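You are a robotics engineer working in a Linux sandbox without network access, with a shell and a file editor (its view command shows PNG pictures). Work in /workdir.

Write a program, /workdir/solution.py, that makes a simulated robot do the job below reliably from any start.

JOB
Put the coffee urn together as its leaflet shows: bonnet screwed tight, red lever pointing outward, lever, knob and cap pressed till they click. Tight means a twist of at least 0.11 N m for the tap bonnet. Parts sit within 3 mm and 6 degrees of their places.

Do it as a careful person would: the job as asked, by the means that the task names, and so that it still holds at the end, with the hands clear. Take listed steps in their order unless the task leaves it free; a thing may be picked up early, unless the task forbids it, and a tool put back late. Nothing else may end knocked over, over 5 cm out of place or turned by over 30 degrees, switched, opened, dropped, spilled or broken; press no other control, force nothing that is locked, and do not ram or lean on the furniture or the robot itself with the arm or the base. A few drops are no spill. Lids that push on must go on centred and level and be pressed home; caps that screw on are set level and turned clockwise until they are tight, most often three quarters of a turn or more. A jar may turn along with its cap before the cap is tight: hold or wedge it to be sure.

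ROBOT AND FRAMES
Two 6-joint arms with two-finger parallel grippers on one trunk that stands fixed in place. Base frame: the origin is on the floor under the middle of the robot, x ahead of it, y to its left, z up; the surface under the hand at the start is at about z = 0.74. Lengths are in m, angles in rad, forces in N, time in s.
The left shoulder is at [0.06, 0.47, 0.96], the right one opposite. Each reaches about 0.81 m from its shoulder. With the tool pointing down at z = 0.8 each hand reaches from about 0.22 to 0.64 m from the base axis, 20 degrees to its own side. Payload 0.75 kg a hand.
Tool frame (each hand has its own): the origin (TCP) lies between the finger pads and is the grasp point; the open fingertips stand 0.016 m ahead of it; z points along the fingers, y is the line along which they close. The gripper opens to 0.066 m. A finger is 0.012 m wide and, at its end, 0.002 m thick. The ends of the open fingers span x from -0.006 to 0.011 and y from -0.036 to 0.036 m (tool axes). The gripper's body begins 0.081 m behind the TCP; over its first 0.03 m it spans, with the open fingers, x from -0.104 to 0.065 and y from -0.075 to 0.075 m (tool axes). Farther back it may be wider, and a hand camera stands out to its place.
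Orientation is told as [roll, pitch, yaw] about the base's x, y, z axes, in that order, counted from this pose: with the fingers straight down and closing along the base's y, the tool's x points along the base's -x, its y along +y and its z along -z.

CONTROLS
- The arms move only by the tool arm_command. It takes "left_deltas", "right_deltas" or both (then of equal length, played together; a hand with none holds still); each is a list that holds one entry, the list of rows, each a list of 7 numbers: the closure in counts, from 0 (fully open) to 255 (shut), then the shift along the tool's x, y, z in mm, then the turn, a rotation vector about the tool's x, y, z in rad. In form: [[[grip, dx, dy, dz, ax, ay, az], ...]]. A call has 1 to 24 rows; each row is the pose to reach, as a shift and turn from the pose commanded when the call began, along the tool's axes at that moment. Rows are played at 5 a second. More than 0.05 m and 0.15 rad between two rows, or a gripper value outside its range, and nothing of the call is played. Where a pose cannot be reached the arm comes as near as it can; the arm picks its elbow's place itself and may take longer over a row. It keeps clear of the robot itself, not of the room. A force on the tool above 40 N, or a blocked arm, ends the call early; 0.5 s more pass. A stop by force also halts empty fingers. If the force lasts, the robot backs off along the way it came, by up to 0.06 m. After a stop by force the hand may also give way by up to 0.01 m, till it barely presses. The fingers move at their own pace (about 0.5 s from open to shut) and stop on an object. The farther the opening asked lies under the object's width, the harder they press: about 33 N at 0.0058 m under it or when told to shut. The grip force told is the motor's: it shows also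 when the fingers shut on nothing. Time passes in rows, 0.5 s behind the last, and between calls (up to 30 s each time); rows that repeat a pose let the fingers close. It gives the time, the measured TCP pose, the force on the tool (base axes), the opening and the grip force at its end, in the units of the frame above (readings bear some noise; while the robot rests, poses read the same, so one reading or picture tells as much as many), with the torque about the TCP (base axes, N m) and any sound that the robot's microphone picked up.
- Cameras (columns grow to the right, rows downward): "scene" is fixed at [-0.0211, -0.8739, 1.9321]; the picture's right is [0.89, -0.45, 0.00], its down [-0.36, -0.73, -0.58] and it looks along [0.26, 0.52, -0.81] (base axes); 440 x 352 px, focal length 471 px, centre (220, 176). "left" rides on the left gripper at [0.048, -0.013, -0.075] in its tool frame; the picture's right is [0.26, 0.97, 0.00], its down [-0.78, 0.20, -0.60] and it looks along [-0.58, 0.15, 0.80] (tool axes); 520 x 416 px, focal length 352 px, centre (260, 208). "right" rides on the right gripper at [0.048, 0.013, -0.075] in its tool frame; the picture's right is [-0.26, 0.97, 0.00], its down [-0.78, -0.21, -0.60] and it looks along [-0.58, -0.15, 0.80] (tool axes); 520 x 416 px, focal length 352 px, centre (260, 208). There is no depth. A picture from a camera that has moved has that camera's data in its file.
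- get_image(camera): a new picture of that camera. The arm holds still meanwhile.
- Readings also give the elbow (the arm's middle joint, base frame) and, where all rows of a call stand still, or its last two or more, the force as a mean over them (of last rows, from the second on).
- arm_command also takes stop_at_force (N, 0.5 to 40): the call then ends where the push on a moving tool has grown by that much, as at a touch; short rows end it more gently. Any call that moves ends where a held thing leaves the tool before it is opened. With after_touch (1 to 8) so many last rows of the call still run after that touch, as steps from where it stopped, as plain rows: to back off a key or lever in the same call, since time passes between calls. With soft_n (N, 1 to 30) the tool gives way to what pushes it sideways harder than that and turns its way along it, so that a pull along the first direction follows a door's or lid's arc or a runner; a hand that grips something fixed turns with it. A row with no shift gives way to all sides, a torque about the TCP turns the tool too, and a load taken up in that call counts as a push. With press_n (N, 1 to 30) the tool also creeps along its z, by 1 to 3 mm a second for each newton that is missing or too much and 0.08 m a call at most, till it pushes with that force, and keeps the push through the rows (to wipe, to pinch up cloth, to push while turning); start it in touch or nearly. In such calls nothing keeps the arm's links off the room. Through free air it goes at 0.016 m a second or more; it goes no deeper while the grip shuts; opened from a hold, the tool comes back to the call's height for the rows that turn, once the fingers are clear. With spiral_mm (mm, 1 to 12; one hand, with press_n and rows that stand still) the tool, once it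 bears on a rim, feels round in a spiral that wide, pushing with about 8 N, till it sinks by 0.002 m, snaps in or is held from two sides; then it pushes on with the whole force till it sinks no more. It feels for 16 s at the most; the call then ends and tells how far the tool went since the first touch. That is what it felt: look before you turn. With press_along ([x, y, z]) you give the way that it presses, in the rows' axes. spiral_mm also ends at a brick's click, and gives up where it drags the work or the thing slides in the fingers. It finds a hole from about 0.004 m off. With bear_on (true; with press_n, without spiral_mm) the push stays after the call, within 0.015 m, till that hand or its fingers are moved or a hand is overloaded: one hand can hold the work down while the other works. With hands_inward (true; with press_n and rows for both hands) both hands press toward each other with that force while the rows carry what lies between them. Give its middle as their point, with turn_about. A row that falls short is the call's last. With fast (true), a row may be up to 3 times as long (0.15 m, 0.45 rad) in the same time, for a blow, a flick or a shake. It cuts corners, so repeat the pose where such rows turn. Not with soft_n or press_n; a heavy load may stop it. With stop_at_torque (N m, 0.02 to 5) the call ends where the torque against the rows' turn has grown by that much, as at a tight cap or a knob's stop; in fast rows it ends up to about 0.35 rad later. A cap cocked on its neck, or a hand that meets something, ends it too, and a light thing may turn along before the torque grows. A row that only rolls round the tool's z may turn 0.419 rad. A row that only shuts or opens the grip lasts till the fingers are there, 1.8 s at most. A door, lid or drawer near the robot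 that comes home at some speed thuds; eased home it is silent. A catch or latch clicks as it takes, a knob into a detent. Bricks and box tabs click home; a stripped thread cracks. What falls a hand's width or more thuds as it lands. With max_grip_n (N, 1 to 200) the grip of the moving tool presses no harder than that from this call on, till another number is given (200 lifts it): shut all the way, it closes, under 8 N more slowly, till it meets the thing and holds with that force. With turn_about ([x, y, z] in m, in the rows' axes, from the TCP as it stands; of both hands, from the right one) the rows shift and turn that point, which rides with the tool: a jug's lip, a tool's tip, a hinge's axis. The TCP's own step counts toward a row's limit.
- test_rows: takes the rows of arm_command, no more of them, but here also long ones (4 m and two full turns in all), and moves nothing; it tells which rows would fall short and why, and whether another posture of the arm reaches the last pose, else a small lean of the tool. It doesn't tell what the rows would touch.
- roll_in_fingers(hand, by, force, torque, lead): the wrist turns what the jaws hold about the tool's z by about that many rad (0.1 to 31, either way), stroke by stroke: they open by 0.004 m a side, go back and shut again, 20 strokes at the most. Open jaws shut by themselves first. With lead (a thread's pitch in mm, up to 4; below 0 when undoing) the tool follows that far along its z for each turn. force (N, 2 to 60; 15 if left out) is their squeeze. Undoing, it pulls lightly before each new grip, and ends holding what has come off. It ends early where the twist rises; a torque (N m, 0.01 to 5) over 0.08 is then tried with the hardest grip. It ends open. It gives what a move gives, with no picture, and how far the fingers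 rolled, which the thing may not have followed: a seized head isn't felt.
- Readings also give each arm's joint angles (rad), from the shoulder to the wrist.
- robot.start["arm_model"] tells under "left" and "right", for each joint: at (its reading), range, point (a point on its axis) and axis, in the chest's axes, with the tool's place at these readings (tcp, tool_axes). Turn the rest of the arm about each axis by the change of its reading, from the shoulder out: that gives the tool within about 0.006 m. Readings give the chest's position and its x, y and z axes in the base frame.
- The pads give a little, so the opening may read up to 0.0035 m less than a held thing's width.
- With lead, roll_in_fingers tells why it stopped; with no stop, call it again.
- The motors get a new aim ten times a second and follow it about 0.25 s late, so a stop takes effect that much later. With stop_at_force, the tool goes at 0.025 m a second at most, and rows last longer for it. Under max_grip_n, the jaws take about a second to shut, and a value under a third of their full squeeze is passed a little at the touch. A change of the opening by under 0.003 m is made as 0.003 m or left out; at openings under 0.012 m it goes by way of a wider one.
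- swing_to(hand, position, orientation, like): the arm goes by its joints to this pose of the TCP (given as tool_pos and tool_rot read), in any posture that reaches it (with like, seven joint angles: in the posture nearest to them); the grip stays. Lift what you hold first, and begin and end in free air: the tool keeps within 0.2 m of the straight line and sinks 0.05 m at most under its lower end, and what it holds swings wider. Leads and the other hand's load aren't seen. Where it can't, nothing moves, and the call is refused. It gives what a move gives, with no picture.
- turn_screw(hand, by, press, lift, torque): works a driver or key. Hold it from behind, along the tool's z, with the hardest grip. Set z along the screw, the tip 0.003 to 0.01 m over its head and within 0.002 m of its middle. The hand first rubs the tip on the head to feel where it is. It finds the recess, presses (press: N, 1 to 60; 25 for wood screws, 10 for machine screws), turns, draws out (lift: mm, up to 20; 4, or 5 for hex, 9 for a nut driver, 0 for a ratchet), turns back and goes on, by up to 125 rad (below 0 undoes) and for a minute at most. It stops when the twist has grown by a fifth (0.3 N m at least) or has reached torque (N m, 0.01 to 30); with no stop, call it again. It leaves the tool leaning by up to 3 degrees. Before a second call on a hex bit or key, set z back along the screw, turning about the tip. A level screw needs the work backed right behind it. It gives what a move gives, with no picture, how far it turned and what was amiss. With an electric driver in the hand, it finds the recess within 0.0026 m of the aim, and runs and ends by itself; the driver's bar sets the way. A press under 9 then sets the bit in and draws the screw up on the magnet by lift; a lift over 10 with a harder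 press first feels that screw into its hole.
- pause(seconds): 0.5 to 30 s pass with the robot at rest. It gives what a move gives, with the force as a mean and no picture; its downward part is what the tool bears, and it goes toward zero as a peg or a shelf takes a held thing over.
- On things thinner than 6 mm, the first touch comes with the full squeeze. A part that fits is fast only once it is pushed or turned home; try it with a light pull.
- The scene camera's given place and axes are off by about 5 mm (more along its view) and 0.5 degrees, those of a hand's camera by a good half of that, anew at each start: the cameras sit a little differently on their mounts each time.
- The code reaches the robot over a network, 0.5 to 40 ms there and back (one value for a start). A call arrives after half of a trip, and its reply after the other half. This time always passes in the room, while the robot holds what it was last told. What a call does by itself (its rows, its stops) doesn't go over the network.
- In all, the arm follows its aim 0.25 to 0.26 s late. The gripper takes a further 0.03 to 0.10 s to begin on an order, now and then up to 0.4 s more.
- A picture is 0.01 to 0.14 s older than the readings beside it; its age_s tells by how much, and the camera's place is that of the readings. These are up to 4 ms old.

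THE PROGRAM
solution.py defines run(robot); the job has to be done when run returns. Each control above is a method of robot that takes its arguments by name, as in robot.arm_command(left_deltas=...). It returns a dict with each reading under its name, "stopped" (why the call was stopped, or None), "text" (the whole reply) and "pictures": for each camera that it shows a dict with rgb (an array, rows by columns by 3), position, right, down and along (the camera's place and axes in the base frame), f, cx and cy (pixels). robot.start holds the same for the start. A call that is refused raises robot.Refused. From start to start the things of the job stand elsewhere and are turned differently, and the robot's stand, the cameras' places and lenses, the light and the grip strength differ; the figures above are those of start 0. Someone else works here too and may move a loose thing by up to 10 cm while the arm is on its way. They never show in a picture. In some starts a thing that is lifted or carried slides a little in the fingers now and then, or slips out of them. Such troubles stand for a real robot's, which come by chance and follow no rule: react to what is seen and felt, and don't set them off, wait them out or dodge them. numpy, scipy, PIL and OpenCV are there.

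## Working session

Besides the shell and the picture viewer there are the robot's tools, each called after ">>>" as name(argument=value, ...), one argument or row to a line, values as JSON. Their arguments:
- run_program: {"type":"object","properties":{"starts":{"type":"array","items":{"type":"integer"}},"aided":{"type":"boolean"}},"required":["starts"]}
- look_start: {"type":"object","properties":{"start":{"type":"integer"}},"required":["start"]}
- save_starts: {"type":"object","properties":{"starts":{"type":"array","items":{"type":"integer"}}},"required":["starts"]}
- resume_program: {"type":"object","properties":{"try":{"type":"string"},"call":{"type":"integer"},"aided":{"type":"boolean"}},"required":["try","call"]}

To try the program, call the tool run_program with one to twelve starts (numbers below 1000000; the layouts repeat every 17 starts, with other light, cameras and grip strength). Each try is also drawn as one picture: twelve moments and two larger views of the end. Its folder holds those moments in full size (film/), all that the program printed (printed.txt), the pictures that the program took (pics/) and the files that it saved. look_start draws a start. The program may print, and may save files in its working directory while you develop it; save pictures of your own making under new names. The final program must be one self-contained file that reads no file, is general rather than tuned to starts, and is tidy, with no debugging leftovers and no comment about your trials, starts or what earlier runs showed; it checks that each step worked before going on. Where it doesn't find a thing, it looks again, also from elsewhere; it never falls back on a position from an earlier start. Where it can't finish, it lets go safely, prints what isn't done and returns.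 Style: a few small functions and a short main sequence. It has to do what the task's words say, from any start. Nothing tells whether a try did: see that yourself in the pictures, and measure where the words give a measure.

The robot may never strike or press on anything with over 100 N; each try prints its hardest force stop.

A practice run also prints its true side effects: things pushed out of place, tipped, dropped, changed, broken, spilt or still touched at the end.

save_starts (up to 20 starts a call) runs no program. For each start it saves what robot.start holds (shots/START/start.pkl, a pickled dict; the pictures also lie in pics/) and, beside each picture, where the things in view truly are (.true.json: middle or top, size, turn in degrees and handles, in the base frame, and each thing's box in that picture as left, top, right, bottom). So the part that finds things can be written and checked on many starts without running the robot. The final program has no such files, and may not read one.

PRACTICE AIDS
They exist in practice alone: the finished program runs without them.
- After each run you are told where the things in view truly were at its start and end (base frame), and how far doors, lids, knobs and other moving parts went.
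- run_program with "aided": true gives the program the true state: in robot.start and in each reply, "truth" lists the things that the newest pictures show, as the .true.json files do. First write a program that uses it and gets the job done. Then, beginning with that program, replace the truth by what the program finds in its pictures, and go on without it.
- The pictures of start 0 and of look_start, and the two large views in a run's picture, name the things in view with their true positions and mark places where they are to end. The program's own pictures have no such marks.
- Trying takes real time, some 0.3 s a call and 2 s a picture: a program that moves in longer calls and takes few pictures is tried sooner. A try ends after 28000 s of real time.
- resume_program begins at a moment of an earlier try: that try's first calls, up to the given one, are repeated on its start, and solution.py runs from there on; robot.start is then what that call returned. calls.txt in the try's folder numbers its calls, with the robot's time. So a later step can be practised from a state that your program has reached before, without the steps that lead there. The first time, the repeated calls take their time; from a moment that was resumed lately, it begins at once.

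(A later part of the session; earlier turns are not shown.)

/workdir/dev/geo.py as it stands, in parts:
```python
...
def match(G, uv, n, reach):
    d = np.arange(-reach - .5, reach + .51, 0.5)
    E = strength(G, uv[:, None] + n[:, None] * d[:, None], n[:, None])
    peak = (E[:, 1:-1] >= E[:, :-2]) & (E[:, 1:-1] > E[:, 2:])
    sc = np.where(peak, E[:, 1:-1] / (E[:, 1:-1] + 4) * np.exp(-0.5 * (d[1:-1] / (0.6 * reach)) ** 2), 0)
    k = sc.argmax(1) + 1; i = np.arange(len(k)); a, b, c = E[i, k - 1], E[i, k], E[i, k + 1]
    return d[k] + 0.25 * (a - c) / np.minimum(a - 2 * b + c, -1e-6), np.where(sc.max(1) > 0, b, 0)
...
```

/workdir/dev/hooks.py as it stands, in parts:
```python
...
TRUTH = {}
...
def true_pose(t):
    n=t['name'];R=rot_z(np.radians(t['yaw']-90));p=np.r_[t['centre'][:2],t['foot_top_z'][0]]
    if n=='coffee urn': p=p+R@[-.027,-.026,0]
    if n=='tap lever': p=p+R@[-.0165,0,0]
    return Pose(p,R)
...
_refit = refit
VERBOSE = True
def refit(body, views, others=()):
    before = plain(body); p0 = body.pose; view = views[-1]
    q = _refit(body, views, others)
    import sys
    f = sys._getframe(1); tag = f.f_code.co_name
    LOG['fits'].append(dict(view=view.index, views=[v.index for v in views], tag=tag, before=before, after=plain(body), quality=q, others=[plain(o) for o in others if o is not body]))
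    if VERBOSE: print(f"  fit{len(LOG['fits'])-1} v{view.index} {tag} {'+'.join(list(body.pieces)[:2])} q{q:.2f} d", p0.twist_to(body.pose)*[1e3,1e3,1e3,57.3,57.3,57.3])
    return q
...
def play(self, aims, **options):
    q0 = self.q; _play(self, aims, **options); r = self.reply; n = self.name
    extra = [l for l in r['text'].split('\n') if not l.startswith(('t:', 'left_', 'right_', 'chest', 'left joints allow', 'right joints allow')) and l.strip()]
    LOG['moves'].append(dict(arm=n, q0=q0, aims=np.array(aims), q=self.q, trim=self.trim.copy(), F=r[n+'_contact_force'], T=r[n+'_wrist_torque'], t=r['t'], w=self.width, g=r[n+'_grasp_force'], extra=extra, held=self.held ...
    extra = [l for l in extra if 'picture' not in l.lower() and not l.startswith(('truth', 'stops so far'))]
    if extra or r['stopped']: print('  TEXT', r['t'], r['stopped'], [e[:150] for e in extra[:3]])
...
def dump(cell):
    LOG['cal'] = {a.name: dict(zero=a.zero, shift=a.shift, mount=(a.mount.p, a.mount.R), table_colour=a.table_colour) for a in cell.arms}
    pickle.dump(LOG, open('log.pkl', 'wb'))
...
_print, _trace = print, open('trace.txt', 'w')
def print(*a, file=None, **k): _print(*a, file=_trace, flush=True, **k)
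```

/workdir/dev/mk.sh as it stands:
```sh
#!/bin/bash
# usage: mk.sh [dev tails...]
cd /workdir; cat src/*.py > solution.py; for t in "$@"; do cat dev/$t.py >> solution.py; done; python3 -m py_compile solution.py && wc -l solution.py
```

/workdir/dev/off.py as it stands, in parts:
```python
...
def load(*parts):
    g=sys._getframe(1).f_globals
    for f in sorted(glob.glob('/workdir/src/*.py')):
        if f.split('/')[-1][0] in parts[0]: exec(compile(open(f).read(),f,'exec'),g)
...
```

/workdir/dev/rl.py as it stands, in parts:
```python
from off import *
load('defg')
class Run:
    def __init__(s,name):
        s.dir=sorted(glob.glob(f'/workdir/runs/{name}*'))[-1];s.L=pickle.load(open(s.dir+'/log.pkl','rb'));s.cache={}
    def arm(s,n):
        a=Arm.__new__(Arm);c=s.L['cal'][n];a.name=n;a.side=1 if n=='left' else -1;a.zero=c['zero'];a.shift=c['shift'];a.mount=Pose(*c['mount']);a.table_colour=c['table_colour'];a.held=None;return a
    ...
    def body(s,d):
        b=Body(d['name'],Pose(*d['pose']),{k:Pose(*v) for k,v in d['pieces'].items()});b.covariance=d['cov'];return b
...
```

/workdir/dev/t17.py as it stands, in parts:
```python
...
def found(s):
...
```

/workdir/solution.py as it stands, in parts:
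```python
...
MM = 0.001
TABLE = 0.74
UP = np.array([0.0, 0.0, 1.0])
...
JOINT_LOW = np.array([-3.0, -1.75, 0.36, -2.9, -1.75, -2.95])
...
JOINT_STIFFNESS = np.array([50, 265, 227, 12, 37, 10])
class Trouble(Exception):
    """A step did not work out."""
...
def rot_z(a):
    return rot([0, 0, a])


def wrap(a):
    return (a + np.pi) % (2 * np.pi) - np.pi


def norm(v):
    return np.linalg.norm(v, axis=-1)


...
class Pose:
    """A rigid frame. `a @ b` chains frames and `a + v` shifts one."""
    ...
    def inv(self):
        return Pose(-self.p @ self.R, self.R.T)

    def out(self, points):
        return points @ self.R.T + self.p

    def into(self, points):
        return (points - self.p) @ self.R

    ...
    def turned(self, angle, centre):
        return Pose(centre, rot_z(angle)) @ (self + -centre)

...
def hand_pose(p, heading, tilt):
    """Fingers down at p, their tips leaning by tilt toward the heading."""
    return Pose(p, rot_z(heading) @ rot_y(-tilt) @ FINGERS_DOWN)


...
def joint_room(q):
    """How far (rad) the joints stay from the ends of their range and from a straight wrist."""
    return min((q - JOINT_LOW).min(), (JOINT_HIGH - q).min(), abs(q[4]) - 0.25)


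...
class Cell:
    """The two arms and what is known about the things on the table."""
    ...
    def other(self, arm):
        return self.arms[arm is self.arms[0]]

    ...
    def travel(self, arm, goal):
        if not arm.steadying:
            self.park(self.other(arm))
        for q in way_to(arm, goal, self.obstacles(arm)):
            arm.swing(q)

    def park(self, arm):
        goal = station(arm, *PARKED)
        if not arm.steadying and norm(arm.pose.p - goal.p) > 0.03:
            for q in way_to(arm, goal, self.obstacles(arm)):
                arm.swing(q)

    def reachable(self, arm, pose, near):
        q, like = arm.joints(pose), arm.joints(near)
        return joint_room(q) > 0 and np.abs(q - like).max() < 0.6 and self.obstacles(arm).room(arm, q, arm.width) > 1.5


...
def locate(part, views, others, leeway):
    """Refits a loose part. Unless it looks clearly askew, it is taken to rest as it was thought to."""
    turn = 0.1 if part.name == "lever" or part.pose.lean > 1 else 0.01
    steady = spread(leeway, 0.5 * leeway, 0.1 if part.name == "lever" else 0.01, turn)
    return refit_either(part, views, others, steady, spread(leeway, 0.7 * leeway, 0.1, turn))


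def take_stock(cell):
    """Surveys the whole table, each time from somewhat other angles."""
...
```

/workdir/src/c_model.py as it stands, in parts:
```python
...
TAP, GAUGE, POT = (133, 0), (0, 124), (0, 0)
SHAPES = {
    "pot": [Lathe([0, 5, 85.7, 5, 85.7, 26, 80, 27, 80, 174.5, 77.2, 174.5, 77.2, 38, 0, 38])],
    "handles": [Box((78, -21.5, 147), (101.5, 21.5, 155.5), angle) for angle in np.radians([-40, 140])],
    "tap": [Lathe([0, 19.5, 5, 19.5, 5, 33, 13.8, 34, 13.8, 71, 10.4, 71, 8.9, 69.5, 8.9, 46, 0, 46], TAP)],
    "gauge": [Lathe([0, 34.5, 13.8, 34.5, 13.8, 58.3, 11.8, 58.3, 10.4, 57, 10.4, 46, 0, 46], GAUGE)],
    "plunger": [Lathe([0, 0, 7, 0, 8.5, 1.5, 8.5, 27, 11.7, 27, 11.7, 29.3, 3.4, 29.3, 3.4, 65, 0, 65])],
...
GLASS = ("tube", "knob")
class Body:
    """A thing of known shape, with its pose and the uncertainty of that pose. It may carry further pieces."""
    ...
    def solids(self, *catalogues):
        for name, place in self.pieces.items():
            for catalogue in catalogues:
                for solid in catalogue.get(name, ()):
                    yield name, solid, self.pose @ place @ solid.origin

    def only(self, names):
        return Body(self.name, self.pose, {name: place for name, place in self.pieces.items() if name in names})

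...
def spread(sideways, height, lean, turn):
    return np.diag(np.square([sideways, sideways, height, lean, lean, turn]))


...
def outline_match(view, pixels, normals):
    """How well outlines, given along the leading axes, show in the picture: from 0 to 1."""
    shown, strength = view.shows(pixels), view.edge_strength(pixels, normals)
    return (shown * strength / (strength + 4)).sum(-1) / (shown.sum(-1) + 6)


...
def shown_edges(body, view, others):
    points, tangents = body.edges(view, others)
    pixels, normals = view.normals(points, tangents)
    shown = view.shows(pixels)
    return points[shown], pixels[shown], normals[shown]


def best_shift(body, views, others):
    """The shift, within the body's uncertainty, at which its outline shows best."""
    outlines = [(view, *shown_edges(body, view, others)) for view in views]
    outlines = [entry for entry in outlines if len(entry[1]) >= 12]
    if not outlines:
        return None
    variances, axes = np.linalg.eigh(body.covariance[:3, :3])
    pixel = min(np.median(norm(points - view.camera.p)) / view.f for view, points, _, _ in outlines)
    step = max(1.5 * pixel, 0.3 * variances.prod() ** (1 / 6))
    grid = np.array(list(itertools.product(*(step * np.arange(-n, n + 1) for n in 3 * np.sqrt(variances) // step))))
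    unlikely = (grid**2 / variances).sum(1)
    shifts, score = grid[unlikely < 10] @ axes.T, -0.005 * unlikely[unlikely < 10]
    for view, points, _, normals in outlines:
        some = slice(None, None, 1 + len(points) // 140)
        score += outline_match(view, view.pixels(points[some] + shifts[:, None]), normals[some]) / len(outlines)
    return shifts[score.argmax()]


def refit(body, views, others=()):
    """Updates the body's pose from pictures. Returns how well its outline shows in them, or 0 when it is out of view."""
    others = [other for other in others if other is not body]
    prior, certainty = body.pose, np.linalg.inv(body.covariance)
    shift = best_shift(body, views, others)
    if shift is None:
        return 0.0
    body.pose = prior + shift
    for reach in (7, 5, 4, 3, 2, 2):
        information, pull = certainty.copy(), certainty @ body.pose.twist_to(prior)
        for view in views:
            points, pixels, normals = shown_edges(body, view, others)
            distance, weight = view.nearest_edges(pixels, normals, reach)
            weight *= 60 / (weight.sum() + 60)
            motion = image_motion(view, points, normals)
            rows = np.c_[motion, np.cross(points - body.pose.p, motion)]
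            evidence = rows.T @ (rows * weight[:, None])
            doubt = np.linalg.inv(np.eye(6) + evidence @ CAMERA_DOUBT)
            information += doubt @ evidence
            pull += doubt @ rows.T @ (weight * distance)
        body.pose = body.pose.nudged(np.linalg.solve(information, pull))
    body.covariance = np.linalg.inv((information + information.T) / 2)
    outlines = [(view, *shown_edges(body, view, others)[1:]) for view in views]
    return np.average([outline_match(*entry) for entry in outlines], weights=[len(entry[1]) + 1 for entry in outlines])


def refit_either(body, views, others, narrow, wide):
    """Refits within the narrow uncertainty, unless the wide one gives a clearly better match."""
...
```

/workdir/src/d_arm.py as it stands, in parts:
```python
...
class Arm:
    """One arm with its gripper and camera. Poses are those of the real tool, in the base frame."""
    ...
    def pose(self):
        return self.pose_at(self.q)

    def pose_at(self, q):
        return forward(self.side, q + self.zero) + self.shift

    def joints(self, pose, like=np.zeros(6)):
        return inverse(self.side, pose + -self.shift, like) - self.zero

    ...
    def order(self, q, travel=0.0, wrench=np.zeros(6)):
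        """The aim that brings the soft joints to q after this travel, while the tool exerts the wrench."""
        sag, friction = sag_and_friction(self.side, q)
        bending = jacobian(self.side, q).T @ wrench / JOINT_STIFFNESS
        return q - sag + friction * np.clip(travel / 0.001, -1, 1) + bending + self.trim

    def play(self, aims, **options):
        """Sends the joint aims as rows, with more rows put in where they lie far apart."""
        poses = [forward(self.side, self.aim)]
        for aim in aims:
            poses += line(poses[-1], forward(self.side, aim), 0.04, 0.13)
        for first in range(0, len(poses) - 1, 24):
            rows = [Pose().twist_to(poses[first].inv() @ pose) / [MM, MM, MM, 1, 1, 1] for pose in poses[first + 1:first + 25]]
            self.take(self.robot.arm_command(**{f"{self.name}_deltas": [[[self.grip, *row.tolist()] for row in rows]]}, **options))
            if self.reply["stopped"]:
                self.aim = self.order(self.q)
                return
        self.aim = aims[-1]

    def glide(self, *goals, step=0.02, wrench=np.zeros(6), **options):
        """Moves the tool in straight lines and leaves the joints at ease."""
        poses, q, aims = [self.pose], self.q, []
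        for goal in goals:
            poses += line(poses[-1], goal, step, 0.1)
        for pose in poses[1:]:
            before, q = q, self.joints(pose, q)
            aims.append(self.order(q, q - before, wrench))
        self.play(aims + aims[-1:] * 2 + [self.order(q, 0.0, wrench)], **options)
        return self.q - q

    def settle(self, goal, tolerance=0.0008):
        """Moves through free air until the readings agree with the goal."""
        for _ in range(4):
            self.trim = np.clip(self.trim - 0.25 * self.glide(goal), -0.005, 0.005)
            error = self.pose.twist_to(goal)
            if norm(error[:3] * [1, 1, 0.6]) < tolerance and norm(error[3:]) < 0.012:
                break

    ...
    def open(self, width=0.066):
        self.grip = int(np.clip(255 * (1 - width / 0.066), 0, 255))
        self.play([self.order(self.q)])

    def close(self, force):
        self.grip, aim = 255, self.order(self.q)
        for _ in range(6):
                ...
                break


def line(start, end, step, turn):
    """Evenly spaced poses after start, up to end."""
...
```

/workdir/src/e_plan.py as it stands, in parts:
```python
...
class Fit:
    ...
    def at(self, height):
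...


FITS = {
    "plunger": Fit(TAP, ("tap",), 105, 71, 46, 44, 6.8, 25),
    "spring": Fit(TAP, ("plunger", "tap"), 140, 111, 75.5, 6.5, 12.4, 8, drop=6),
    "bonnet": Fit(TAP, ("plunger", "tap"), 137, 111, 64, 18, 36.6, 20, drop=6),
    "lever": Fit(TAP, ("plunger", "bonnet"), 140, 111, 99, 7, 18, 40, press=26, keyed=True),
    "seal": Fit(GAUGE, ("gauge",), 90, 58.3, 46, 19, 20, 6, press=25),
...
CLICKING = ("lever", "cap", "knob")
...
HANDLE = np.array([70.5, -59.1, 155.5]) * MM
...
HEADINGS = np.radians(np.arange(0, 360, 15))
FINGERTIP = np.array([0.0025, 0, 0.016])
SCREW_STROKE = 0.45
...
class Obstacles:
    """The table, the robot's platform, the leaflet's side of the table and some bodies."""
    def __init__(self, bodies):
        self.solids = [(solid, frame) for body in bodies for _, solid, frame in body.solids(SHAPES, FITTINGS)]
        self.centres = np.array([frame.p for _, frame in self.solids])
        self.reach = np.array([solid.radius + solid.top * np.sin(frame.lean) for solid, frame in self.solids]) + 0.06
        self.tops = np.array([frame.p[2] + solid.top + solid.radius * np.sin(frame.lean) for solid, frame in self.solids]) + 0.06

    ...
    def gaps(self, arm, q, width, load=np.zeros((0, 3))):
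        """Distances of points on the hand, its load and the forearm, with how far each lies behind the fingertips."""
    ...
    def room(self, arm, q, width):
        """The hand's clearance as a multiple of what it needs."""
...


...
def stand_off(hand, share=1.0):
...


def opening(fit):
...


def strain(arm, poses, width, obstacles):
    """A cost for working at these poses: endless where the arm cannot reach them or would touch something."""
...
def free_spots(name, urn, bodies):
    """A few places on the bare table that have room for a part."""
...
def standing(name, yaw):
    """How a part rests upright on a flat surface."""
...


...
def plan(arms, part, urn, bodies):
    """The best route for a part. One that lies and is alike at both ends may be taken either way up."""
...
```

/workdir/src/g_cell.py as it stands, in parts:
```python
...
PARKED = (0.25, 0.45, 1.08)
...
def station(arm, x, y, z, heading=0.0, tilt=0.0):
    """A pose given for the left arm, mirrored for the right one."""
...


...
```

```bash
cd /workdir; df -h . | tail -1; du -sh runs; python3 - <<'EOF'
p='/workdir/src/d_arm.py';s=open(p).read()
s=s.replace('''        self.play(aims + aims[-1:] * 2 + [self.order(q, 0.0, wrench)], **options)
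        return self.q - q
''','''        self.play(aims + aims[-1:] * 2 + [self.order(q)])
        self.check()
        return self.q - q
''').replace('def glide(self, *goals, step=0.02, wrench=np.zeros(6), **options):','def glide(self, *goals):').replace('line(poses[-1], goal, step, 0.1)','line(poses[-1], goal, 0.02, 0.1)').replace('self.order(q, q - before, wrench))','self.order(q, q - before))')
s=s.replace('''            self.aim = aim
        except self.robot.Refused:
            self.play(np.linspace(self.aim, aim, 2 + int(np.abs(aim - self.aim).max() / 0.08))[1:])
''','''            self.aim = self.order(self.q) if self.reply["stopped"] else aim
        except self.robot.Refused:
            self.play(np.linspace(self.aim, aim, 2 + int(np.abs(aim - self.aim).max() / 0.08))[1:])
        self.check()
''')
s=s.replace('''    def glide(self''','''    def check(self):
        stopped = self.reply["stopped"] or ""
        if self.held and (self.width < 0.003 or "left the tool" in stopped):
            name, self.held = self.held.name, None
            raise Trouble(f"the {name} slipped out of the fingers")
        if stopped:
            raise Trouble(f"the {self.name} arm was stopped: {stopped}")

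    def ease(self):
        """Stops pushing."""
        self.play([(self.aim + self.order(self.q)) / 2, self.order(self.q)])

    def glide(self''')
s=s.replace('''        self.grip = int(np.clip(255 * (1 - width / 0.066), 0, 255))
        self.play([self.order(self.q)])
''','''        grip = int(np.clip(255 * (1 - width / 0.066), 0, 255))
        if grip != self.grip:
            self.grip = grip
            self.play([self.order(self.q)])
''')
open(p,'w').write(s)
p='/workdir/src/c_model.py';s=open(p).read()
s=s.replace('''    outlines = [(view, *shown_edges(body, view, others)[1:]) for view in views]
    return np.average([outline_match(*entry) for entry in outlines], weights=[len(entry[1]) + 1 for entry in outlines])
''','''    return match(body, views, others)
''')
s=s.replace('''def best_shift(''','''def match(body, views, others=()):
    outlines = [(view, *shown_edges(body, view, [other for other in others if other is not body])[1:]) for view in views]
    return np.average([outline_match(*entry) for entry in outlines], weights=[len(entry[1]) + 1 for entry in outlines])


def best_shift(''')
open(p,'w').write(s)
EOF
cat > src/h_moves.py <<'EOF'


# ------------------------------------------------------------------- moves

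def aside(cell, arm, hand):
    """Hand poses to both sides of this one, as far as the arm can take them."""
    poses = []
    for sign in (1, -1):
        tries = [hand + sign * sideways * hand.R[:, 1] for sideways in (0.03, 0.02, 0.01)]
        poses.append(next((pose for pose in tries if cell.reachable(arm, pose, hand)), hand))
    return poses


def expect(body, view, others):
    if match(body, [view], others) < (0.22 if body.name in GLASS else 0.3):
        raise Trouble(f"the {body.name} is not where it was")


def grip(arm, part):
    fit = FITS[part.name]
    arm.close(fit.squeeze)
    if not 0.6 * fit.width < arm.width / MM < fit.width + 3:
        arm.open(opening(fit))
        raise Trouble(f"the fingers missed the {part.name}")
    arm.held, arm.in_hand = part, arm.pose.inv() @ part.pose
    arm.in_hand.p[1] = 0


def release(arm):
    fit, arm.held = FITS[arm.held.name], None
    arm.open(opening(fit))
    arm.glide(stand_off(arm.pose))


def pick(cell, part, route):
    """Looks at the part from two places on the way down, grips it and lifts it."""
    arm, views = route.arm, []

    def look(leeway):
        views.append(arm.look())
        locate(part, views, cell.things, leeway)
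        expect(part, views[-1], cell.things)
        return part.pose @ route.grasp

    arm.open(opening(FITS[part.name]))
    above = stand_off(part.pose @ route.grasp)
    cell.travel(arm, max(aside(cell, arm, above), key=lambda pose: norm(pose.p - above.p)))
    hand = look(3 * MM)
    arm.glide(stand_off(hand, 0.9), stand_off(hand, 0.3))
    arm.settle(look(1.5 * MM), 0.0012)
    grip(arm, part)
    arm.glide(arm.pose + 0.04 * UP)


def check_hold(arm, view, others=()):
    """Finds how the held part sits between the fingers, where it may have slid or swung."""
    part, tool = arm.held, arm.pose
    across, closing, along = tool.R.T
    swing = np.r_[np.cross(closing, part.pose.p - tool.out(FINGERTIP - [0, 0, 0.004])), closing]
    narrow = spread(0.4 * MM, MM, 0.005, 0.05) + scatter(0.015 * swing, np.r_[MM * closing, 0, 0, 0])
    wide = narrow + scatter(0.08 * swing, np.r_[3 * MM * across, 0, 0, 0], np.r_[3 * MM * along, 0, 0, 0])
    refit_either(part, [view], others, narrow, wide)
    arm.in_hand = tool.inv() @ part.pose


def scatter(*twists):
    return sum(np.outer(twist, twist) for twist in twists)


def lower(arm, goal, step=0.003):
    """Lowers the hand toward its goal until something stops it."""
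    heights = [arm.pose.p[2] - goal.p[2]]
    while heights[-1] > 0.001 and (len(heights) < 3 or heights[-3] - heights[-1] > 0.5 * step):
        arm.glide(goal + max(heights[-1] - step, 0) * UP)
        heights.append(arm.pose.p[2] - goal.p[2])


def push(arm, goal, force):
    """Bears down with this force at the fingertips, keeping the hand above its goal."""
    hand = goal + max(arm.pose.p[2] - goal.p[2], 0) * UP
    q = arm.joints(hand, arm.q)
    aim = arm.order(q, arm.joints(hand + -0.003 * UP, q) - q, np.r_[force, np.cross(hand.R @ FINGERTIP, force)])
    arm.play([(arm.aim + aim) / 2, aim, aim])


def drive(arm, goal, most, brace=np.zeros(3)):
    """Pushes toward the goal, harder while nothing gives, until a click or the force `most`. Hard pushes lean along `brace`."""
    force, correction = 3.0, np.zeros(3)
    for _ in range(40):
        if arm.clicked or arm.reply["stopped"] or arm.pose.p[2] < goal.p[2] + 0.001:
            break
        before = arm.pose.p[2]
        push(arm, goal + correction, -force * UP + 0.45 * max(force - 8, 0) * brace)
        gained = (before - arm.pose.p[2]) / MM
        if force >= most and gained < 0.7:
            break
        force = np.clip(force + 3 - gained, 2, most)
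        correction = 0.7 * correction + 0.5 * (goal.p - arm.pose.p) * [1, 1, 0]
    arm.ease()


def set_down(cell, arm, rest):
    """Puts the held part on the table in this pose."""
    cell.travel(arm, (rest + 0.04 * UP) @ arm.in_hand.inv())
    check_hold(arm, arm.look())
    arm.settle((rest + 0.006 * UP) @ arm.in_hand.inv())
    lower(arm, (rest + -0.004 * UP) @ arm.in_hand.inv())
    arm.ease()
    arm.held.pose = rest + (arm.held.pose.p - rest.p) * [1, 1, 0]
    release(arm)


def set_aside(cell, arm):
    """Stands the held part on the handiest free spot."""
    part, obstacles = arm.held, cell.obstacles(arm)
    spots = free_spots(part.name, cell.urn, [body for body in cell.things if body is not part])
    rests = [standing(part.name, yaw) + spot for spot in spots for yaw in HEADINGS]
    set_down(cell, arm, min(rests, key=lambda rest: strain(arm, [rest @ arm.in_hand.inv()], arm.width + 0.016, obstacles)))


def scout(cell, arm, hand, guides):
    """Measures the urn and the given pieces of it from a little behind this pose of the hand. Returns these pieces and the rest."""
    urn = cell.urn
    arm.open()
    hand = next((pose for pose in (stand_off(hand, share) for share in (1, 1.4, 1.9, 2.5)) if cell.reachable(arm, pose, pose)), None)
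    if hand is None:
        raise Trouble(f"the {arm.name} arm cannot look at the urn")
    first, second = aside(cell, arm, hand)
    cell.travel(arm, first)
    views = [arm.look()]
    arm.glide(second)
    views.append(arm.look())
    urn.covariance = spread(4.5 * MM, 2.5 * MM, 0.003, 0.015)
    refit(urn, views)
    expect(urn, views[-1], [])
    site, rest = urn.only(guides), urn.only(set(urn.pieces) - set(guides))
    site.covariance = spread(2.5 * MM, 2 * MM, 0.0005, 0.0005)
    refit(site, views, [rest])
    return site, rest


def fingertips_on(cell, arm, point):
    """The handiest pose for bearing down on a point with the fingertips."""
    obstacles = cell.obstacles(arm)

    def cost(hand):
        stretched = np.exp((JOINT_LOW[2] - arm.joints(hand)[2]) / 0.3)
        return strain(arm, [hand + 0.004 * UP, stand_off(hand)], 0.016, obstacles) + 2 * (hand.lean - np.pi)**2 + 5 * stretched

    hands = [hand_pose(point, heading, tilt) @ Pose((-0.007, 0, -0.016)) for heading in HEADINGS for tilt in np.arange(0.15, 1, 0.15)]
    return min(hands, key=cost)


@contextlib.contextmanager
def steadied(cell, arm):
    """Keeps the urn from tipping: this hand bears on the handle opposite the gauge."""
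    urn, before = cell.urn, cell.urn.pose
    hand, arm.steadying = before.inv() @ fingertips_on(cell, arm, before.out(HANDLE)), True
    try:
        scout(cell, arm, before @ hand, ("pot",))
        hand = urn.pose @ hand
        arm.open(0.016)
        arm.glide(hand + 0.008 * UP)
        lower(arm, hand + -0.008 * UP)
        for force in (5, 10):
            push(arm, hand + -0.008 * UP, -force * UP)
        yield
    finally:
        urn.pose, arm.steadying = before, False
        arm.ease()
        arm.glide(arm.pose + 0.01 * UP, stand_off(arm.pose))
        cell.park(arm)
EOF
cat > src/i_steps.py <<'EOF'


# ------------------------------------------------------------------- steps

class Job:
    """A part on its way to its place, which is measured by the arm that takes it there."""

    def __init__(self, cell, part, route):
        self.cell, self.part, self.route = cell, part, route
        self.name, self.arm, self.fit = part.name, route.arm, FITS[part.name]
        self.fastened, self.twists = False, []
        self.site = cell.urn
        top = max(frame.p[2] + solid.top for _, solid, frame in cell.urn.only(self.fit.guides).solids(SHAPES))
        hand = self.place((top - TABLE) / MM - self.fit.hold) @ route.grasp
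        self.site, self.rest = scout(cell, self.arm, hand, self.fit.guides)

    def place(self, height):
        return self.site.pose @ self.fit.at(height) @ Pose(R=rot_z(self.route.turn))

    def hand(self, height):
        return self.place(height) @ self.arm.in_hand.inv()

    @property
    def height(self):
        return self.site.pose.into(self.part.pose.p)[2] / MM

    @property
    def deepest(self):
        return self.hand(self.fit.seat + self.fit.drop - 4)

    @property
    def brace(self):
        """A push on the tap leans toward the pot, so that the urn stays on its feet."""
        return -self.site.pose.R[:, 0] * (self.fit.site == TAP)

    def glance(self, view):
        self.site.covariance = spread(1.2 * MM, 0.8 * MM, 0.0005, 0.0005)
        refit(self.site, [view], [self.rest, self.part])


def bring(job):
    """Carries the part over its place and makes sure that the hand can go on from there."""
    arm, others = job.arm, [job.site, job.rest]
    job.cell.travel(arm, job.hand(job.fit.arrive))
    view = arm.look()
    check_hold(arm, view, others)
    q = arm.joints(job.hand(job.fit.seat + job.fit.drop), arm.q)
    if joint_room(q) < -0.05 or Obstacles(others).room(arm, q, arm.width) < 0.3:
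        raise Trouble(f"the {job.name} has shifted in the fingers")


def engage(job):
    """Lowers the part into its place. Where it catches, the hand looks again, then tries around that place."""
    arm, fit = job.arm, job.fit
    for attempt in range(8):
        arm.settle(job.hand(fit.entry + 6))
        if attempt < 2:
            view = arm.look()
            check_hold(arm, view, [job.site, job.rest])
            if fit.site != POT or job.name == "knob":
                job.glance(view)
            measured = job.site.pose
        else:
            job.site.pose = measured + 0.0022 * rot_z(attempt * np.pi / 3)[:, 0]
        arm.settle(job.hand(fit.entry + 3))
        lower(arm, job.deepest)
        if job.height < fit.entry + (3 if job.name == "seal" else -3):
            return
    arm.glide(job.hand(fit.arrive))
    raise Trouble(f"the {job.name} does not go in")


def stroke(job, start, end, press):
    """Turns the hand about the part's axis. Returns the twist against it, from the motors' torque and the wrist's lag."""
    arm, middle, axis = job.arm, job.hand(max(job.height, job.fit.seat)), job.place(0).p
    q, aims = arm.q, []
    for angle in np.linspace(start, end, 9)[1:]:
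        before, q = q, arm.joints(middle.turned(angle, axis), q)
        aims.append(arm.order(q, q - before, np.r_[-press * UP, 0, 0, 0]))
    arm.play(aims + aims[-1:] * 3)
    arm.check()
    lag = wrap(arm.pose.yaw - middle.yaw - end)
    return (arm.reply[f"{arm.name}_wrist_torque"][2] + JOINT_STIFFNESS[5] * lag) / 2


def screw(job):
    """Turns the bonnet clockwise, stroke by stroke, until twice running its twist is well over what was asked."""
    arm, start = job.arm, 0.0
    for _ in range(36):
        job.twists.append(stroke(job, start, -SCREW_STROKE, 5))
        arm.ease()
        job.fastened = len(job.twists) > 4 and min(job.twists[-2:]) > np.median(job.twists[:12]) + 0.11
        if job.fastened:
            return
        arm.open(opening(job.fit))
        hand, start = job.hand(max(job.height, job.fit.seat)).turned(SCREW_STROKE, job.place(0).p), SCREW_STROKE
        stroke(job, -SCREW_STROKE, SCREW_STROKE, 0)
        arm.settle(hand, 0.0012)
        arm.close(job.fit.squeeze)


def push_home(job):
    arm, cell = job.arm, job.cell
    if job.name == "seal":
        with steadied(cell, cell.other(arm)):
            arm.close(20)
            drive(arm, job.deepest, job.fit.press)
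    elif not job.fastened:
        drive(arm, job.deepest, job.fit.press, job.brace)
    job.fastened |= arm.clicked
    if arm.width > 0.003 and (job.fit.site == GAUGE or job.fit.keyed):
        arm.settle(job.hand(job.height), 0.0012)


def tamp(job):
    """Presses on the part's top with the fingertips until it clicks."""
    arm, cell = job.arm, job.cell
    hand = fingertips_on(cell, arm, job.part.pose.out(UP * SHAPES[job.name][0].top))
    cell.travel(arm, stand_off(hand))
    before, view = job.site.pose.p, arm.look()
    job.glance(view)
    hand += job.site.pose.p - before
    arm.open(0.004)
    arm.settle(hand + 0.005 * UP)
    with steadied(cell, cell.other(arm)) if job.fit.site == GAUGE else contextlib.nullcontext():
        lower(arm, hand + -0.008 * UP)
        drive(arm, hand + -0.008 * UP, 30, job.brace)
        job.fastened = arm.clicked
        arm.glide(arm.pose + 0.01 * UP, stand_off(hand))


def inspect(job):
    """Measures the part where it was left. Returns its largest error as a share of what the leaflet allows."""
    arm, part, fit = job.arm, job.part, job.fit
    arm.open()
    view, others = arm.look(), [job.site, job.rest]
    part.pose = job.place(fit.seat)
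    job.glance(view)
    part.pose = job.place(fit.seat)
    refit_either(part, [view], others, spread(0.5 * MM, 2 * MM, 0.01, 0.08), spread(2 * MM, 6 * MM, 0.05, 0.1))
    expect(part, view, others)
    error = job.place(fit.seat).inv() @ part.pose
    return max(norm(error.p) / 0.003, max(error.lean, abs(error.yaw) * fit.keyed) / np.radians(6))


def grip_again(job):
    """Takes hold of a part that does not sit right, and sets it in anew unless it is stuck in its place."""
    arm, hand = job.arm, job.part.pose @ job.route.grasp
    arm.open(opening(job.fit))
    job.cell.travel(arm, stand_off(hand))
    arm.settle(hand, 0.0012)
    grip(arm, job.part)
    if not job.fastened and (job.name not in ("seal", "bonnet") or job.height > job.fit.entry):
        engage(job)


def secure(job):
    """Brings an engaged part home and lets go of it. Returns its error, which is endless while it is not fastened as it should be."""
    arm, job.arm.clicked = job.arm, False
    try:
        (screw if job.name == "bonnet" else push_home)(job)
    finally:
        if arm.held:
            release(arm)
    error = inspect(job)
    if job.name in CLICKING and not job.fastened and error < 2:
        tamp(job)
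        error = inspect(job)
    return np.inf if job.name in (*CLICKING, "bonnet") and not job.fastened else error


def fit_part(cell, name):
    if name not in cell.bodies:
        raise Trouble(f"the {name} was not found")
    part = cell.bodies[name]
    for _ in range(4):
        route = plan(cell.arms, part, cell.urn, cell.things)
        if not route.spot:
            break
        pick(cell, part, route)
        set_down(cell, route.arm, route.spot @ Pose(R=rot_z(route.turn)))
    else:
        raise Trouble(f"the {name} cannot be brought into a good grip")
    job = Job(cell, part, route)
    pick(cell, part, route)
    bring(job)
    engage(job)
    for attempt, allowed in enumerate((0.85, 1, 1)):
        if attempt:
            grip_again(job)
        if secure(job) < allowed:
            cell.pieces[name] = job.fit.at(job.fit.seat)
            del cell.bodies[name]
            return
    raise Trouble(f"the {name} does not sit right")
EOF
cat > src/j_main.py <<'EOF'


# -------------------------------------------------------------------- main

def clear_hands(cell):
    """Puts down what is still held and takes both arms out of the way."""
    for arm in cell.arms:
        arm.ease()
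        if arm.held:
            set_aside(cell, arm)
        elif arm.pose.p[2] < TABLE + 0.25:
            arm.glide(stand_off(arm.pose))
        cell.park(arm)


def run(robot):
    cell, todo, troubles = Cell(robot), list(FITS), 0
    stocked = False
    while todo and troubles < 5:
        try:
            if not stocked:
                clear_hands(cell)
                take_stock(cell)
                stocked = True
            fit_part(cell, todo[0])
            todo.pop(0)
            troubles = 0
        except (Trouble, robot.Refused) as trouble:
            print(f"{todo[0]}: {trouble}")
            stocked, troubles = False, troubles + 1
    try:
        clear_hands(cell)
    except (Trouble, robot.Refused) as trouble:
        print(trouble)
    print(f"Not done: {', '.join(todo)}." if todo else "The urn is assembled.")
EOF
python3 - <<'EOF'
p='/workdir/src/e_plan.py';s=open(p).read()
s=s.replace('''        self.centres = np.array([frame.p for _, frame in self.solids])''','''        self.centres = np.reshape([frame.p for _, frame in self.solids], (-1, 3))''')
open(p,'w').write(s)
p='/workdir/dev/hooks.py';s=open(p).read()
s=s.replace("f = sys._getframe(1); tag = f.f_code.co_name","f = sys._getframe(1); tag = f.f_code.co_name\n    if tag == 'refit_either': tag = sys._getframe(2).f_code.co_name + '*'")
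s=s.replace("if VERBOSE: print","if VERBOSE and view.index >= SURVEYED[0]: print").replace("VERBOSE = True","VERBOSE = True; SURVEYED = [0]")
open(p,'w').write(s)
EOF
cat > dev/tr.py <<'EOF'
import traceback, os
def now(cell=None): return f"t{CELL[0].arms[0].reply['t']:.0f}/{CELL[0].arms[1].reply['t']:.0f} {time.strftime('%X')}"
CELL = []
def rel(name):
    t, u = TRUTH.get(name), TRUTH.get('urn')
    if not t or not u: return ''
    up = true_pose(u); f = FITS[name]; c = up.into(np.array(t['centre'])) * 1000 - np.r_[f.site, f.seat + SHAPES[name][0].top * 500]
    if name == 'lever': c[0] -= 16
    return f"TRUE v{t['view']} d{c} tilt {t['tilt']} yaw {wrap(np.radians(t['yaw'] - u['yaw'])) * 57.3:.0f} urn {(up.p * 1000).round()[:2]} {u['yaw']} {u['tilt']}"
def wrapped(name, after=None, before=None):
    inner = globals()[name]
    def outer(*a, **k):
        if before: before(*a, **k)
        r = inner(*a, **k)
        if after: after(r, *a, **k)
        return r
    globals()[name] = outer
def lat(job): return (job.part.pose.p - job.place(job.height).p)[:2] * 1000
def tilt_of(g): return round(np.degrees(np.arctan2(-g.R[2,0], -g.R[2,2])))
def _stock(r, cell):
    SURVEYED[0] = 0; out = []
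    for n, b in cell.bodies.items():
        if n in TRUTH:
            c = b.pose.out(UP * SHAPES[n][0].top / 2 + [.016 * (n == 'lever'), 0, 0]) if n != 'urn' else b.pose.p
            e = norm((c - (TRUTH[n]['centre'] if n != 'urn' else true_pose(TRUTH[n]).p))[:2]) * 1e3
            if e > 8 or b.fallen != (TRUTH[n]['tilt'] > 50): out.append(f"{n} off {e:.0f} fallen {b.fallen} {TRUTH[n]}")
    print('STOCK', now(), 'missing', [n for n in FITS if n not in cell.bodies and n not in cell.pieces], out)
wrapped('take_stock', _stock, lambda cell: SURVEYED.__setitem__(0, 1e9))
wrapped('clear_hands', None, lambda cell: CELL or CELL.append(cell))
wrapped('fit_part', lambda r, cell, n: dump(cell), lambda cell, n: print('==', n, now()))
wrapped('plan', lambda r, *a: print(f' route {r.arm.name} c{r.cost:.1f} tilt {tilt_of(r.grasp)}', r.spot and (r.spot.p * 1000).round()))
wrapped('grip', lambda r, arm, part: print(f" grip w{arm.width * 1000:.1f} g{arm.reply[arm.name + '_grasp_force']}"))
wrapped('expect', None, lambda b, v, o: print(f"  expect {b.name} v{v.index} {match(b, [v], o):.2f}"))
wrapped('engage', lambda r, job: print(f' engaged h{job.height:.1f} lat', lat(job)))
wrapped('lower', lambda r, arm, goal: print(f' lowered {arm.name[0]} left', (arm.pose.p - goal.p) * 1000, 'F', force(arm)))
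wrapped('push', lambda r, arm, goal, F: print(f'  push {arm.name[0]} {-F[2]:.0f} left', (arm.pose.p - goal.p) * 1000, 'F', force(arm), f'w{arm.width * 1000:.1f}'))
wrapped('screw', lambda r, job: print(f' screwed h{job.height:.1f}', np.round(np.array(job.twists) * 100).astype(int), job.fastened))
wrapped('tamp', None, lambda job: print(' TAMP'))
wrapped('grip_again', None, lambda job: print(' AGAIN'))
def _insp(r, job):
    e = job.place(job.fit.seat).inv() @ job.part.pose; d = rot_z(job.route.turn) @ e.p * 1000
    print(f' INSPECT {job.name} {r:.2f} d{d} lean {np.degrees(e.lean):.1f} yaw {np.degrees(e.yaw):.0f} fast {job.fastened}', rel(job.name))
wrapped('inspect', _insp)
_look2 = Arm.look; SEEN = {}
def look(self):
    v = _look2(self)
    for n, t in TRUTH.items():
        if t['view'] == v.index:
            c = np.array(t['centre']); held = any(a.held and a.held.name == n for a in CELL[0].arms)
            if n in SEEN and not held and not SEEN[n][1] and norm(c - SEEN[n][0]) > 0.005: print('  MOVED', n, f'v{SEEN[n][2]}->v{v.index}', ((c - SEEN[n][0]) * 1000).round(), 'to', (c * 1000).round(), 'tilt', t['tilt'])
            SEEN[n] = c, held, v.index
    return v
Arm.look = look
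def _hold(r, arm, view, others=()):
    t = TRUTH.get(arm.held.name)
    if t and t['view'] == view.index:
        c = arm.held.pose.out(UP * SHAPES[arm.held.name][0].top / 2 + [.016 * (arm.held.name == 'lever'), 0, 0])
        print('  hold err', (c - t['centre']) * 1000, f"lean {np.degrees(arm.held.pose.lean):.0f}/{t['tilt']} w{arm.width * 1000:.1f}")
wrapped('check_hold', _hold)
_run = run
def run(robot):
    try: _run(robot)
    except Exception: traceback.print_exc(file=_trace); traceback.print_exc()
    print('END', now()); dump(CELL[0])
    _print(' | '.join(l.strip() for l in open('trace.txt') if not l.startswith((' ', '==', 'STOCK')))[-400:])
EOF
dev/mk.sh hooks tr; python3 -m pyflakes solution.py 2>/dev/null | head
```

```text
/dev/vda        252G  2.5G   79G   4% /
808M	runs
1723 solution.py
```

```bash
cd /workdir/dev; cat > mock.py <<'EOF'
import t17
from t17 import *
load('hij')
class V: pass
class M(Arm):
    def __init__(s,name):
        s.name=name;s.side=1 if name=='left' else -1;s.zero=np.zeros(6);s.shift=np.zeros(3);s.held=s.in_hand=None;s.trim=np.zeros(6);s.clicked=s.steadying=False;s.grip=0;s.width=.066
        s.q=s.aim=s.joints(station(s,*PARKED));s.reply={'stopped':None,name+'_wrist_torque':[0,0,0]};s.n=0
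    def order(s,q,travel=0,wrench=np.zeros(6)): return q if not wrench.any() else s.joints(s.pose_at(q)+-0.0002*UP,q)
    def go(s,q):
        if joint_room(q)<-.1: OUT.append(f'JR{joint_room(q):.2f}@{sys._getframe(3).f_code.co_name}')
        if np.abs(q-s.q).max()>.5 and sys._getframe(1).f_code.co_name=='play': OUT.append(f'JUMP@{sys._getframe(3).f_code.co_name}')
        s.q=s.aim=q
        if s.held: s.held.pose=s.pose@s.in_hand
    def play(s,aims,**k):
        s.n+=1
        for a in aims: s.go(a)
        if s.grip<255: s.width=.066*(1-s.grip/255)
        g=Obstacles([b for b in CELL.things if b is not s.held and b.name!=NOW[0]]).gaps(s,s.q,s.width)[0].min()
        if g<0 and not s.steadying: OUT.append(f'HIT{g*1e3:.0f}@{sys._getframe(2).f_code.co_name}')
    def swing(s,q): s.n+=1;s.go(q)
    def close(s,f): s.grip=255;s.width=FITS[NOW[0]].width*MM
    def look(s): LOOKS[0]+=1;return V()
def refit(*a): return .5
def match(*a): return .5
_stroke=stroke
def stroke(job,a,b,p): return _stroke(job,a,b,p)*0+.3*(len(job.twists)>5)
_tamp=tamp
def tamp(job): _tamp(job);job.fastened=True
def lower(arm,goal): arm.glide(goal+.004*UP)
def drive(arm,goal,most,brace=0): push(arm,goal,-most*UP);arm.ease()
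_way=way_to
def way_to(arm,goal,o):
    w=_way(arm,goal,o);WAYS.append(len(w));return w
_plan=plan
def plan(*a):
    r=_plan(*a);OUT.append(f"{NOW[0][:3]}:{r.arm.name[0]}{np.degrees(np.arctan2(-r.grasp.R[2,0],-r.grasp.R[2,2])):.0f}"+'*'*bool(r.spot)+(f'({r.cost:.1f})' if r.cost>3 else ''));return r
_ft=fingertips_on
def fingertips_on(cell,arm,p):
    h=_ft(cell,arm,p);OUT.append(f"[{arm.name[0]}{180-np.degrees(h.lean):.0f} e{arm.joints(h)[2]:.1f}]");return h
for s in map(int,sys.argv[1:]):
    CELL,_,_=found(s);CELL.arms=[M('right'),M('left')];OUT=[];NOW=[0];LOOKS=[0];WAYS=[];t0=time.time()
    for n in FITS:
        NOW[0]=n
        try: fit_part(CELL,n)
        except Trouble as e:
            OUT.append(f'!!{e}');CELL.bodies.pop(n);CELL.pieces[n]=FITS[n].at(FITS[n].seat)
            for a in CELL.arms: a.held=None;a.q=a.joints(station(a,*PARKED))
    clear_hands(CELL)
    print(s%17,' '.join(o for i,o in enumerate(OUT) if o!=OUT[i-1]),LOOKS,[a.n for a in CELL.arms],f'{time.time()-t0:.0f}s',flush=True)
EOF
(timeout 570 python3 mock.py 17 18 19 20 21 22 23 24 25 > /tmp/p1.txt 2>&1 &  timeout 570 python3 mock.py 26 27 28 29 30 31 32 33 > /tmp/p2.txt 2>&1; wait); cat /tmp/p1.txt /tmp/p2.txt
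```

```text
Traceback (most recent call last):
  File "/workdir/dev/mock.py", line 45, in <module>
    try: fit_part(CELL,n)
         ~~~~~~~~^^^^^^^^
  File "/workdir/src/i_steps.py", line 185, in fit_part
    pick(cell, part, route)
    ~~~~^^^^^^^^^^^^^^^^^^^
  File "/workdir/src/h_moves.py", line 48, in pick
    hand = look(3 * MM)
  File "/workdir/src/h_moves.py", line 41, in look
    locate(part, views, cell.things, leeway)
    ~~~~~~^^^^^^^^^^^^^^^^^^^^^^^^^^^^^^^^^^
  File "/workdir/src/g_cell.py", line 111, in locate
    return refit_either(part, views, others, steady, spread(leeway, 0.7 * leeway, 0.1, turn))
  File "/workdir/src/c_model.py", line 229, in refit_either
    quality = refit(body, views, others)
  File "/workdir/src/c_model.py", line 203, in refit
    shift = best_shift(body, views, others)
  File "/workdir/src/c_model.py", line 183, in best_shift
    outlines = [(view, *shown_edges(body, view, others)) for view in views]
                        ~~~~~~~~~~~^^^^^^^^^^^^^^^^^^^^
  File "/workdir/src/c_model.py", line 170, in shown_edges
    points, tangents = body.edges(view, others)
                       ~~~~~~~~~~^^^^^^^^^^^^^^
  File "/workdir/src/c_model.py", line 136, in edges
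    eye, outlines = view.camera.p, []
                    ^^^^^^^^^^^
AttributeError: 'V' object has no attribute 'camera'
Traceback (most recent call last):
  File "/workdir/dev/mock.py", line 45, in <module>
    try: fit_part(CELL,n)
         ~~~~~~~~^^^^^^^^
  File "/workdir/src/i_steps.py", line 185, in fit_part
    pick(cell, part, route)
    ~~~~^^^^^^^^^^^^^^^^^^^
  File "/workdir/src/h_moves.py", line 48, in pick
    hand = look(3 * MM)
  File "/workdir/src/h_moves.py", line 41, in look
    locate(part, views, cell.things, leeway)
    ~~~~~~^^^^^^^^^^^^^^^^^^^^^^^^^^^^^^^^^^
  File "/workdir/src/g_cell.py", line 111, in locate
    return refit_either(part, views, others, steady, spread(leeway, 0.7 * leeway, 0.1, turn))
  File "/workdir/src/c_model.py", line 229, in refit_either
    quality = refit(body, views, others)
  File "/workdir/src/c_model.py", line 203, in refit
    shift = best_shift(body, views, others)
  File "/workdir/src/c_model.py", line 183, in best_shift
    outlines = [(view, *shown_edges(body, view, others)) for view in views]
                        ~~~~~~~~~~~^^^^^^^^^^^^^^^^^^^^
  File "/workdir/src/c_model.py", line 170, in shown_edges
    points, tangents = body.edges(view, others)
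                       ~~~~~~~~~~^^^^^^^^^^^^^^
  File "/workdir/src/c_model.py", line 136, in edges
    eye, outlines = view.camera.p, []
                    ^^^^^^^^^^^
AttributeError: 'V' object has no attribute 'camera'
```

```bash
cd /workdir/dev; python3 - <<'EOF'
s=open('mock.py').read()
s=s.replace("import t17\nfrom t17 import *\nload('hij')","""from off import *
load('abcdefghij')
def found(s):
    cell=Cell.__new__(Cell);cell.pieces={p:Pose() for p in("pot","handles","tap","gauge")}
    cell.bodies={n:Body(n,Pose(*v),cell.pieces if n=='urn' else None) for n,v in pickle.load(open(f'/tmp/found{s}.pkl','rb')).items()}
    return cell,0,0""")
open('mock.py','w').write(s)
EOF
(timeout 570 python3 mock.py 17 18 19 20 21 22 23 24 25 > /tmp/p1.txt 2>&1 &  timeout 570 python3 mock.py 26 27 28 29 30 31 32 33 > /tmp/p2.txt 2>&1; wait); cat /tmp/p1.txt /tmp/p2.txt | tail -30
```

```text
0 plu:r10 spr:r20 bon:r20 lev:r-0* lev:r10 [r17 e1.4] sea:r20 [l26 e1.2] HIT-4@steadied tub:r10 cap:r-0 [r17 e1.4] [l26 e1.2] HIT-4@steadied pum:r30 bas:r20 spr:l40 lid:l40 kno:l40 [l52 e1.1] [97] [242, 91] 18s
1 plu:r10 spr:r20 bon:r20 lev:r10 [r17 e1.2] sea:r20 [l34 e1.2] HIT-4@steadied tub:r10 cap:r10 [r17 e1.1] [l34 e1.2] HIT-4@steadied pum:r40 bas:r30 spr:l50 lid:l50 kno:l50 JR-0.11@pick JR-0.18@settle JR-0.11@pick [l52 e0.7] [94] [222, 87] 13s
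2 plu:r-50*(6.6) plu:r10 spr:r10 bon:r20 lev:r-0 [r17 e1.4] sea:r20 [l26 e1.6] HIT-4@steadied tub:r-0 cap:r10 [r9 e1.4] [l26 e1.6] HIT-4@steadied pum:r30 bas:r20 spr:l20 lid:l20 kno:l20 [l34 e1.2] [97] [241, 89] 19s
3 plu:r10 spr:r10 bon:r20 lev:r20* lev:r-0 [r9 e1.5] sea:r30 [l34 e0.9] HIT-4@steadied tub:r10 cap:r10 [r17 e1.1] [l34 e0.9] HIT-4@steadied pum:r30 bas:r20 spr:l50 lid:l50 kno:l50 [l52 e0.6] [97] [239, 88] 16s
4 plu:r20 spr:r20 bon:r30 lev:r20 [r26 e1.1] sea:r30 [l26 e1.5] HIT-4@steadied tub:r20 cap:r20 [r26 e1.1] [l26 e1.5] HIT-4@steadied pum:r50 bas:r40 spr:l30 lid:l30 kno:l30 [l34 e1.0] [94] [221, 87] 12s
5 plu:r20 spr:r20 bon:r30 lev:r40 [r26 e1.1] sea:r30 [l26 e1.3] HIT-4@steadied tub:r20 cap:r20 [r26 e1.0] [l26 e1.3] HIT-4@steadied pum:r50 bas:r10*(3.3) bas:l40 spr:l40 lid:l40 kno:l-40 [l43 e1.0] [97] [218, 108] 16s
6 plu:r10 spr:r20 bon:r20 lev:r-0 [r9 e1.3] sea:r20 [l34 e1.2] HIT-4@steadied tub:r-0 cap:r-20 [r9 e1.2] [l34 e1.2] HIT-4@steadied pum:r30 bas:r20 spr:r40 lid:l50 kno:l50 [l52 e0.7] [94] [240, 68] 12s
7 plu:r10 spr:r20 bon:r20 lev:r10 [r17 e1.1] sea:r40 [l26 e1.2] HIT-4@steadied tub:r10 cap:r20 [r26 e1.2] [l26 e1.2] HIT-4@steadied pum:r40 bas:r40 spr:l40 lid:l40 kno:l40 [l52 e1.0] [94] [228, 91] 14s
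8 plu:r30 spr:r40 bon:r40 lev:r-0* lev:l10 [l9 e1.3] sea:r-75*(9.8) sea:r50*(3.3) sea:r20 [l26 e1.4] HIT-4@steadied tub:r10 cap:r10 [r26 e1.3] [l26 e1.4] HIT-4@steadied pum:r50 bas:r40 spr:l30 lid:l30 kno:l30 [l34 e1.0] [103] [240, 118] 46s
9 plu:r20 spr:r20 bon:r30 lev:r10*(3.1) lev:l10 [l17 e1.3] sea:r30 [l26 e1.3] HIT-4@steadied tub:r10 cap:r10 [r17 e1.2] [l26 e1.3] HIT-4@steadied pum:r40 bas:r40 spr:l40 lid:l40 kno:l40 [l43 e1.0] [97] [216, 120] 17s
10 plu:r10 spr:r30 bon:r20 lev:r-10* lev:l-0 [l17 e1.4] sea:r20 [l26 e1.5] HIT-4@steadied tub:r10 cap:r10 [r17 e1.1] [l26 e1.5] HIT-4@steadied pum:r40 bas:r30 spr:l30 lid:l30 kno:l30 [l34 e1.0] [97] [209, 121] 17s
11 plu:r30 spr:r20 bon:r40 lev:r10* lev:l10 [l9 e1.3] sea:r20 [l26 e1.5] HIT-4@steadied tub:r10 cap:r10 [r17 e1.1] [l26 e1.5] HIT-4@steadied pum:r50 bas:r40 spr:l30 lid:l30 kno:l30 [l34 e1.0] [97] [216, 119] 17s
12 plu:r40 spr:r40 bon:r20* bon:l20 lev:r10* lev:l-0 [l9 e1.4] sea:r30 [l26 e1.6] HIT-4@steadied tub:r40 cap:r40 [r43 e0.9] [l26 e1.6] HIT-4@steadied pum:r20* pum:l30 bas:r10* bas:l20 spr:l20 lid:l20 kno:l20 [l34 e1.1] [106] [155, 207] 27s
13 plu:r30 spr:r10* spr:l20 bon:r40 lev:r-0* lev:l10 [l17 e1.3] sea:r30 [l26 e1.4] HIT-4@steadied tub:r30 cap:r30 [r43 e1.1] [l26 e1.4] HIT-4@steadied pum:r20* pum:l40 bas:r10* bas:l30 spr:l30 lid:l30 kno:l40 [l43 e1.1] [106] [193, 179] 26s
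14 plu:r10 spr:r10 bon:r20 lev:r-0* lev:r10 [r17 e1.2] sea:r20 [l26 e1.1] HIT-4@steadied tub:r10 cap:r10 [r17 e1.3] [l26 e1.1] HIT-4@steadied pum:r40 bas:r30 spr:l40 lid:l50 kno:l50 [l52 e1.0] [97] [241, 89] 17s
15 plu:r30 spr:r30 bon:r40 lev:r40 [r34 e1.1] sea:r50*(3.2) sea:r20 [l26 e1.1] HIT-4@steadied tub:r20 cap:r20 [r26 e1.1] [l26 e1.1] HIT-4@steadied pum:r50 bas:r40(3.2) spr:l40 lid:l40 kno:l50 [l52 e1.0] [97] [240, 89] 29s
16 plu:r10 spr:r10 bon:r20 lev:r-0 [r17 e1.3] sea:r20 [l34 e1.2] HIT-4@steadied tub:r10 cap:r10 [r17 e1.1] [l34 e1.2] HIT-4@steadied pum:r40 bas:r30 spr:l50 lid:l50 kno:l50 [l52 e0.8] [94] [222, 87] 14s
```

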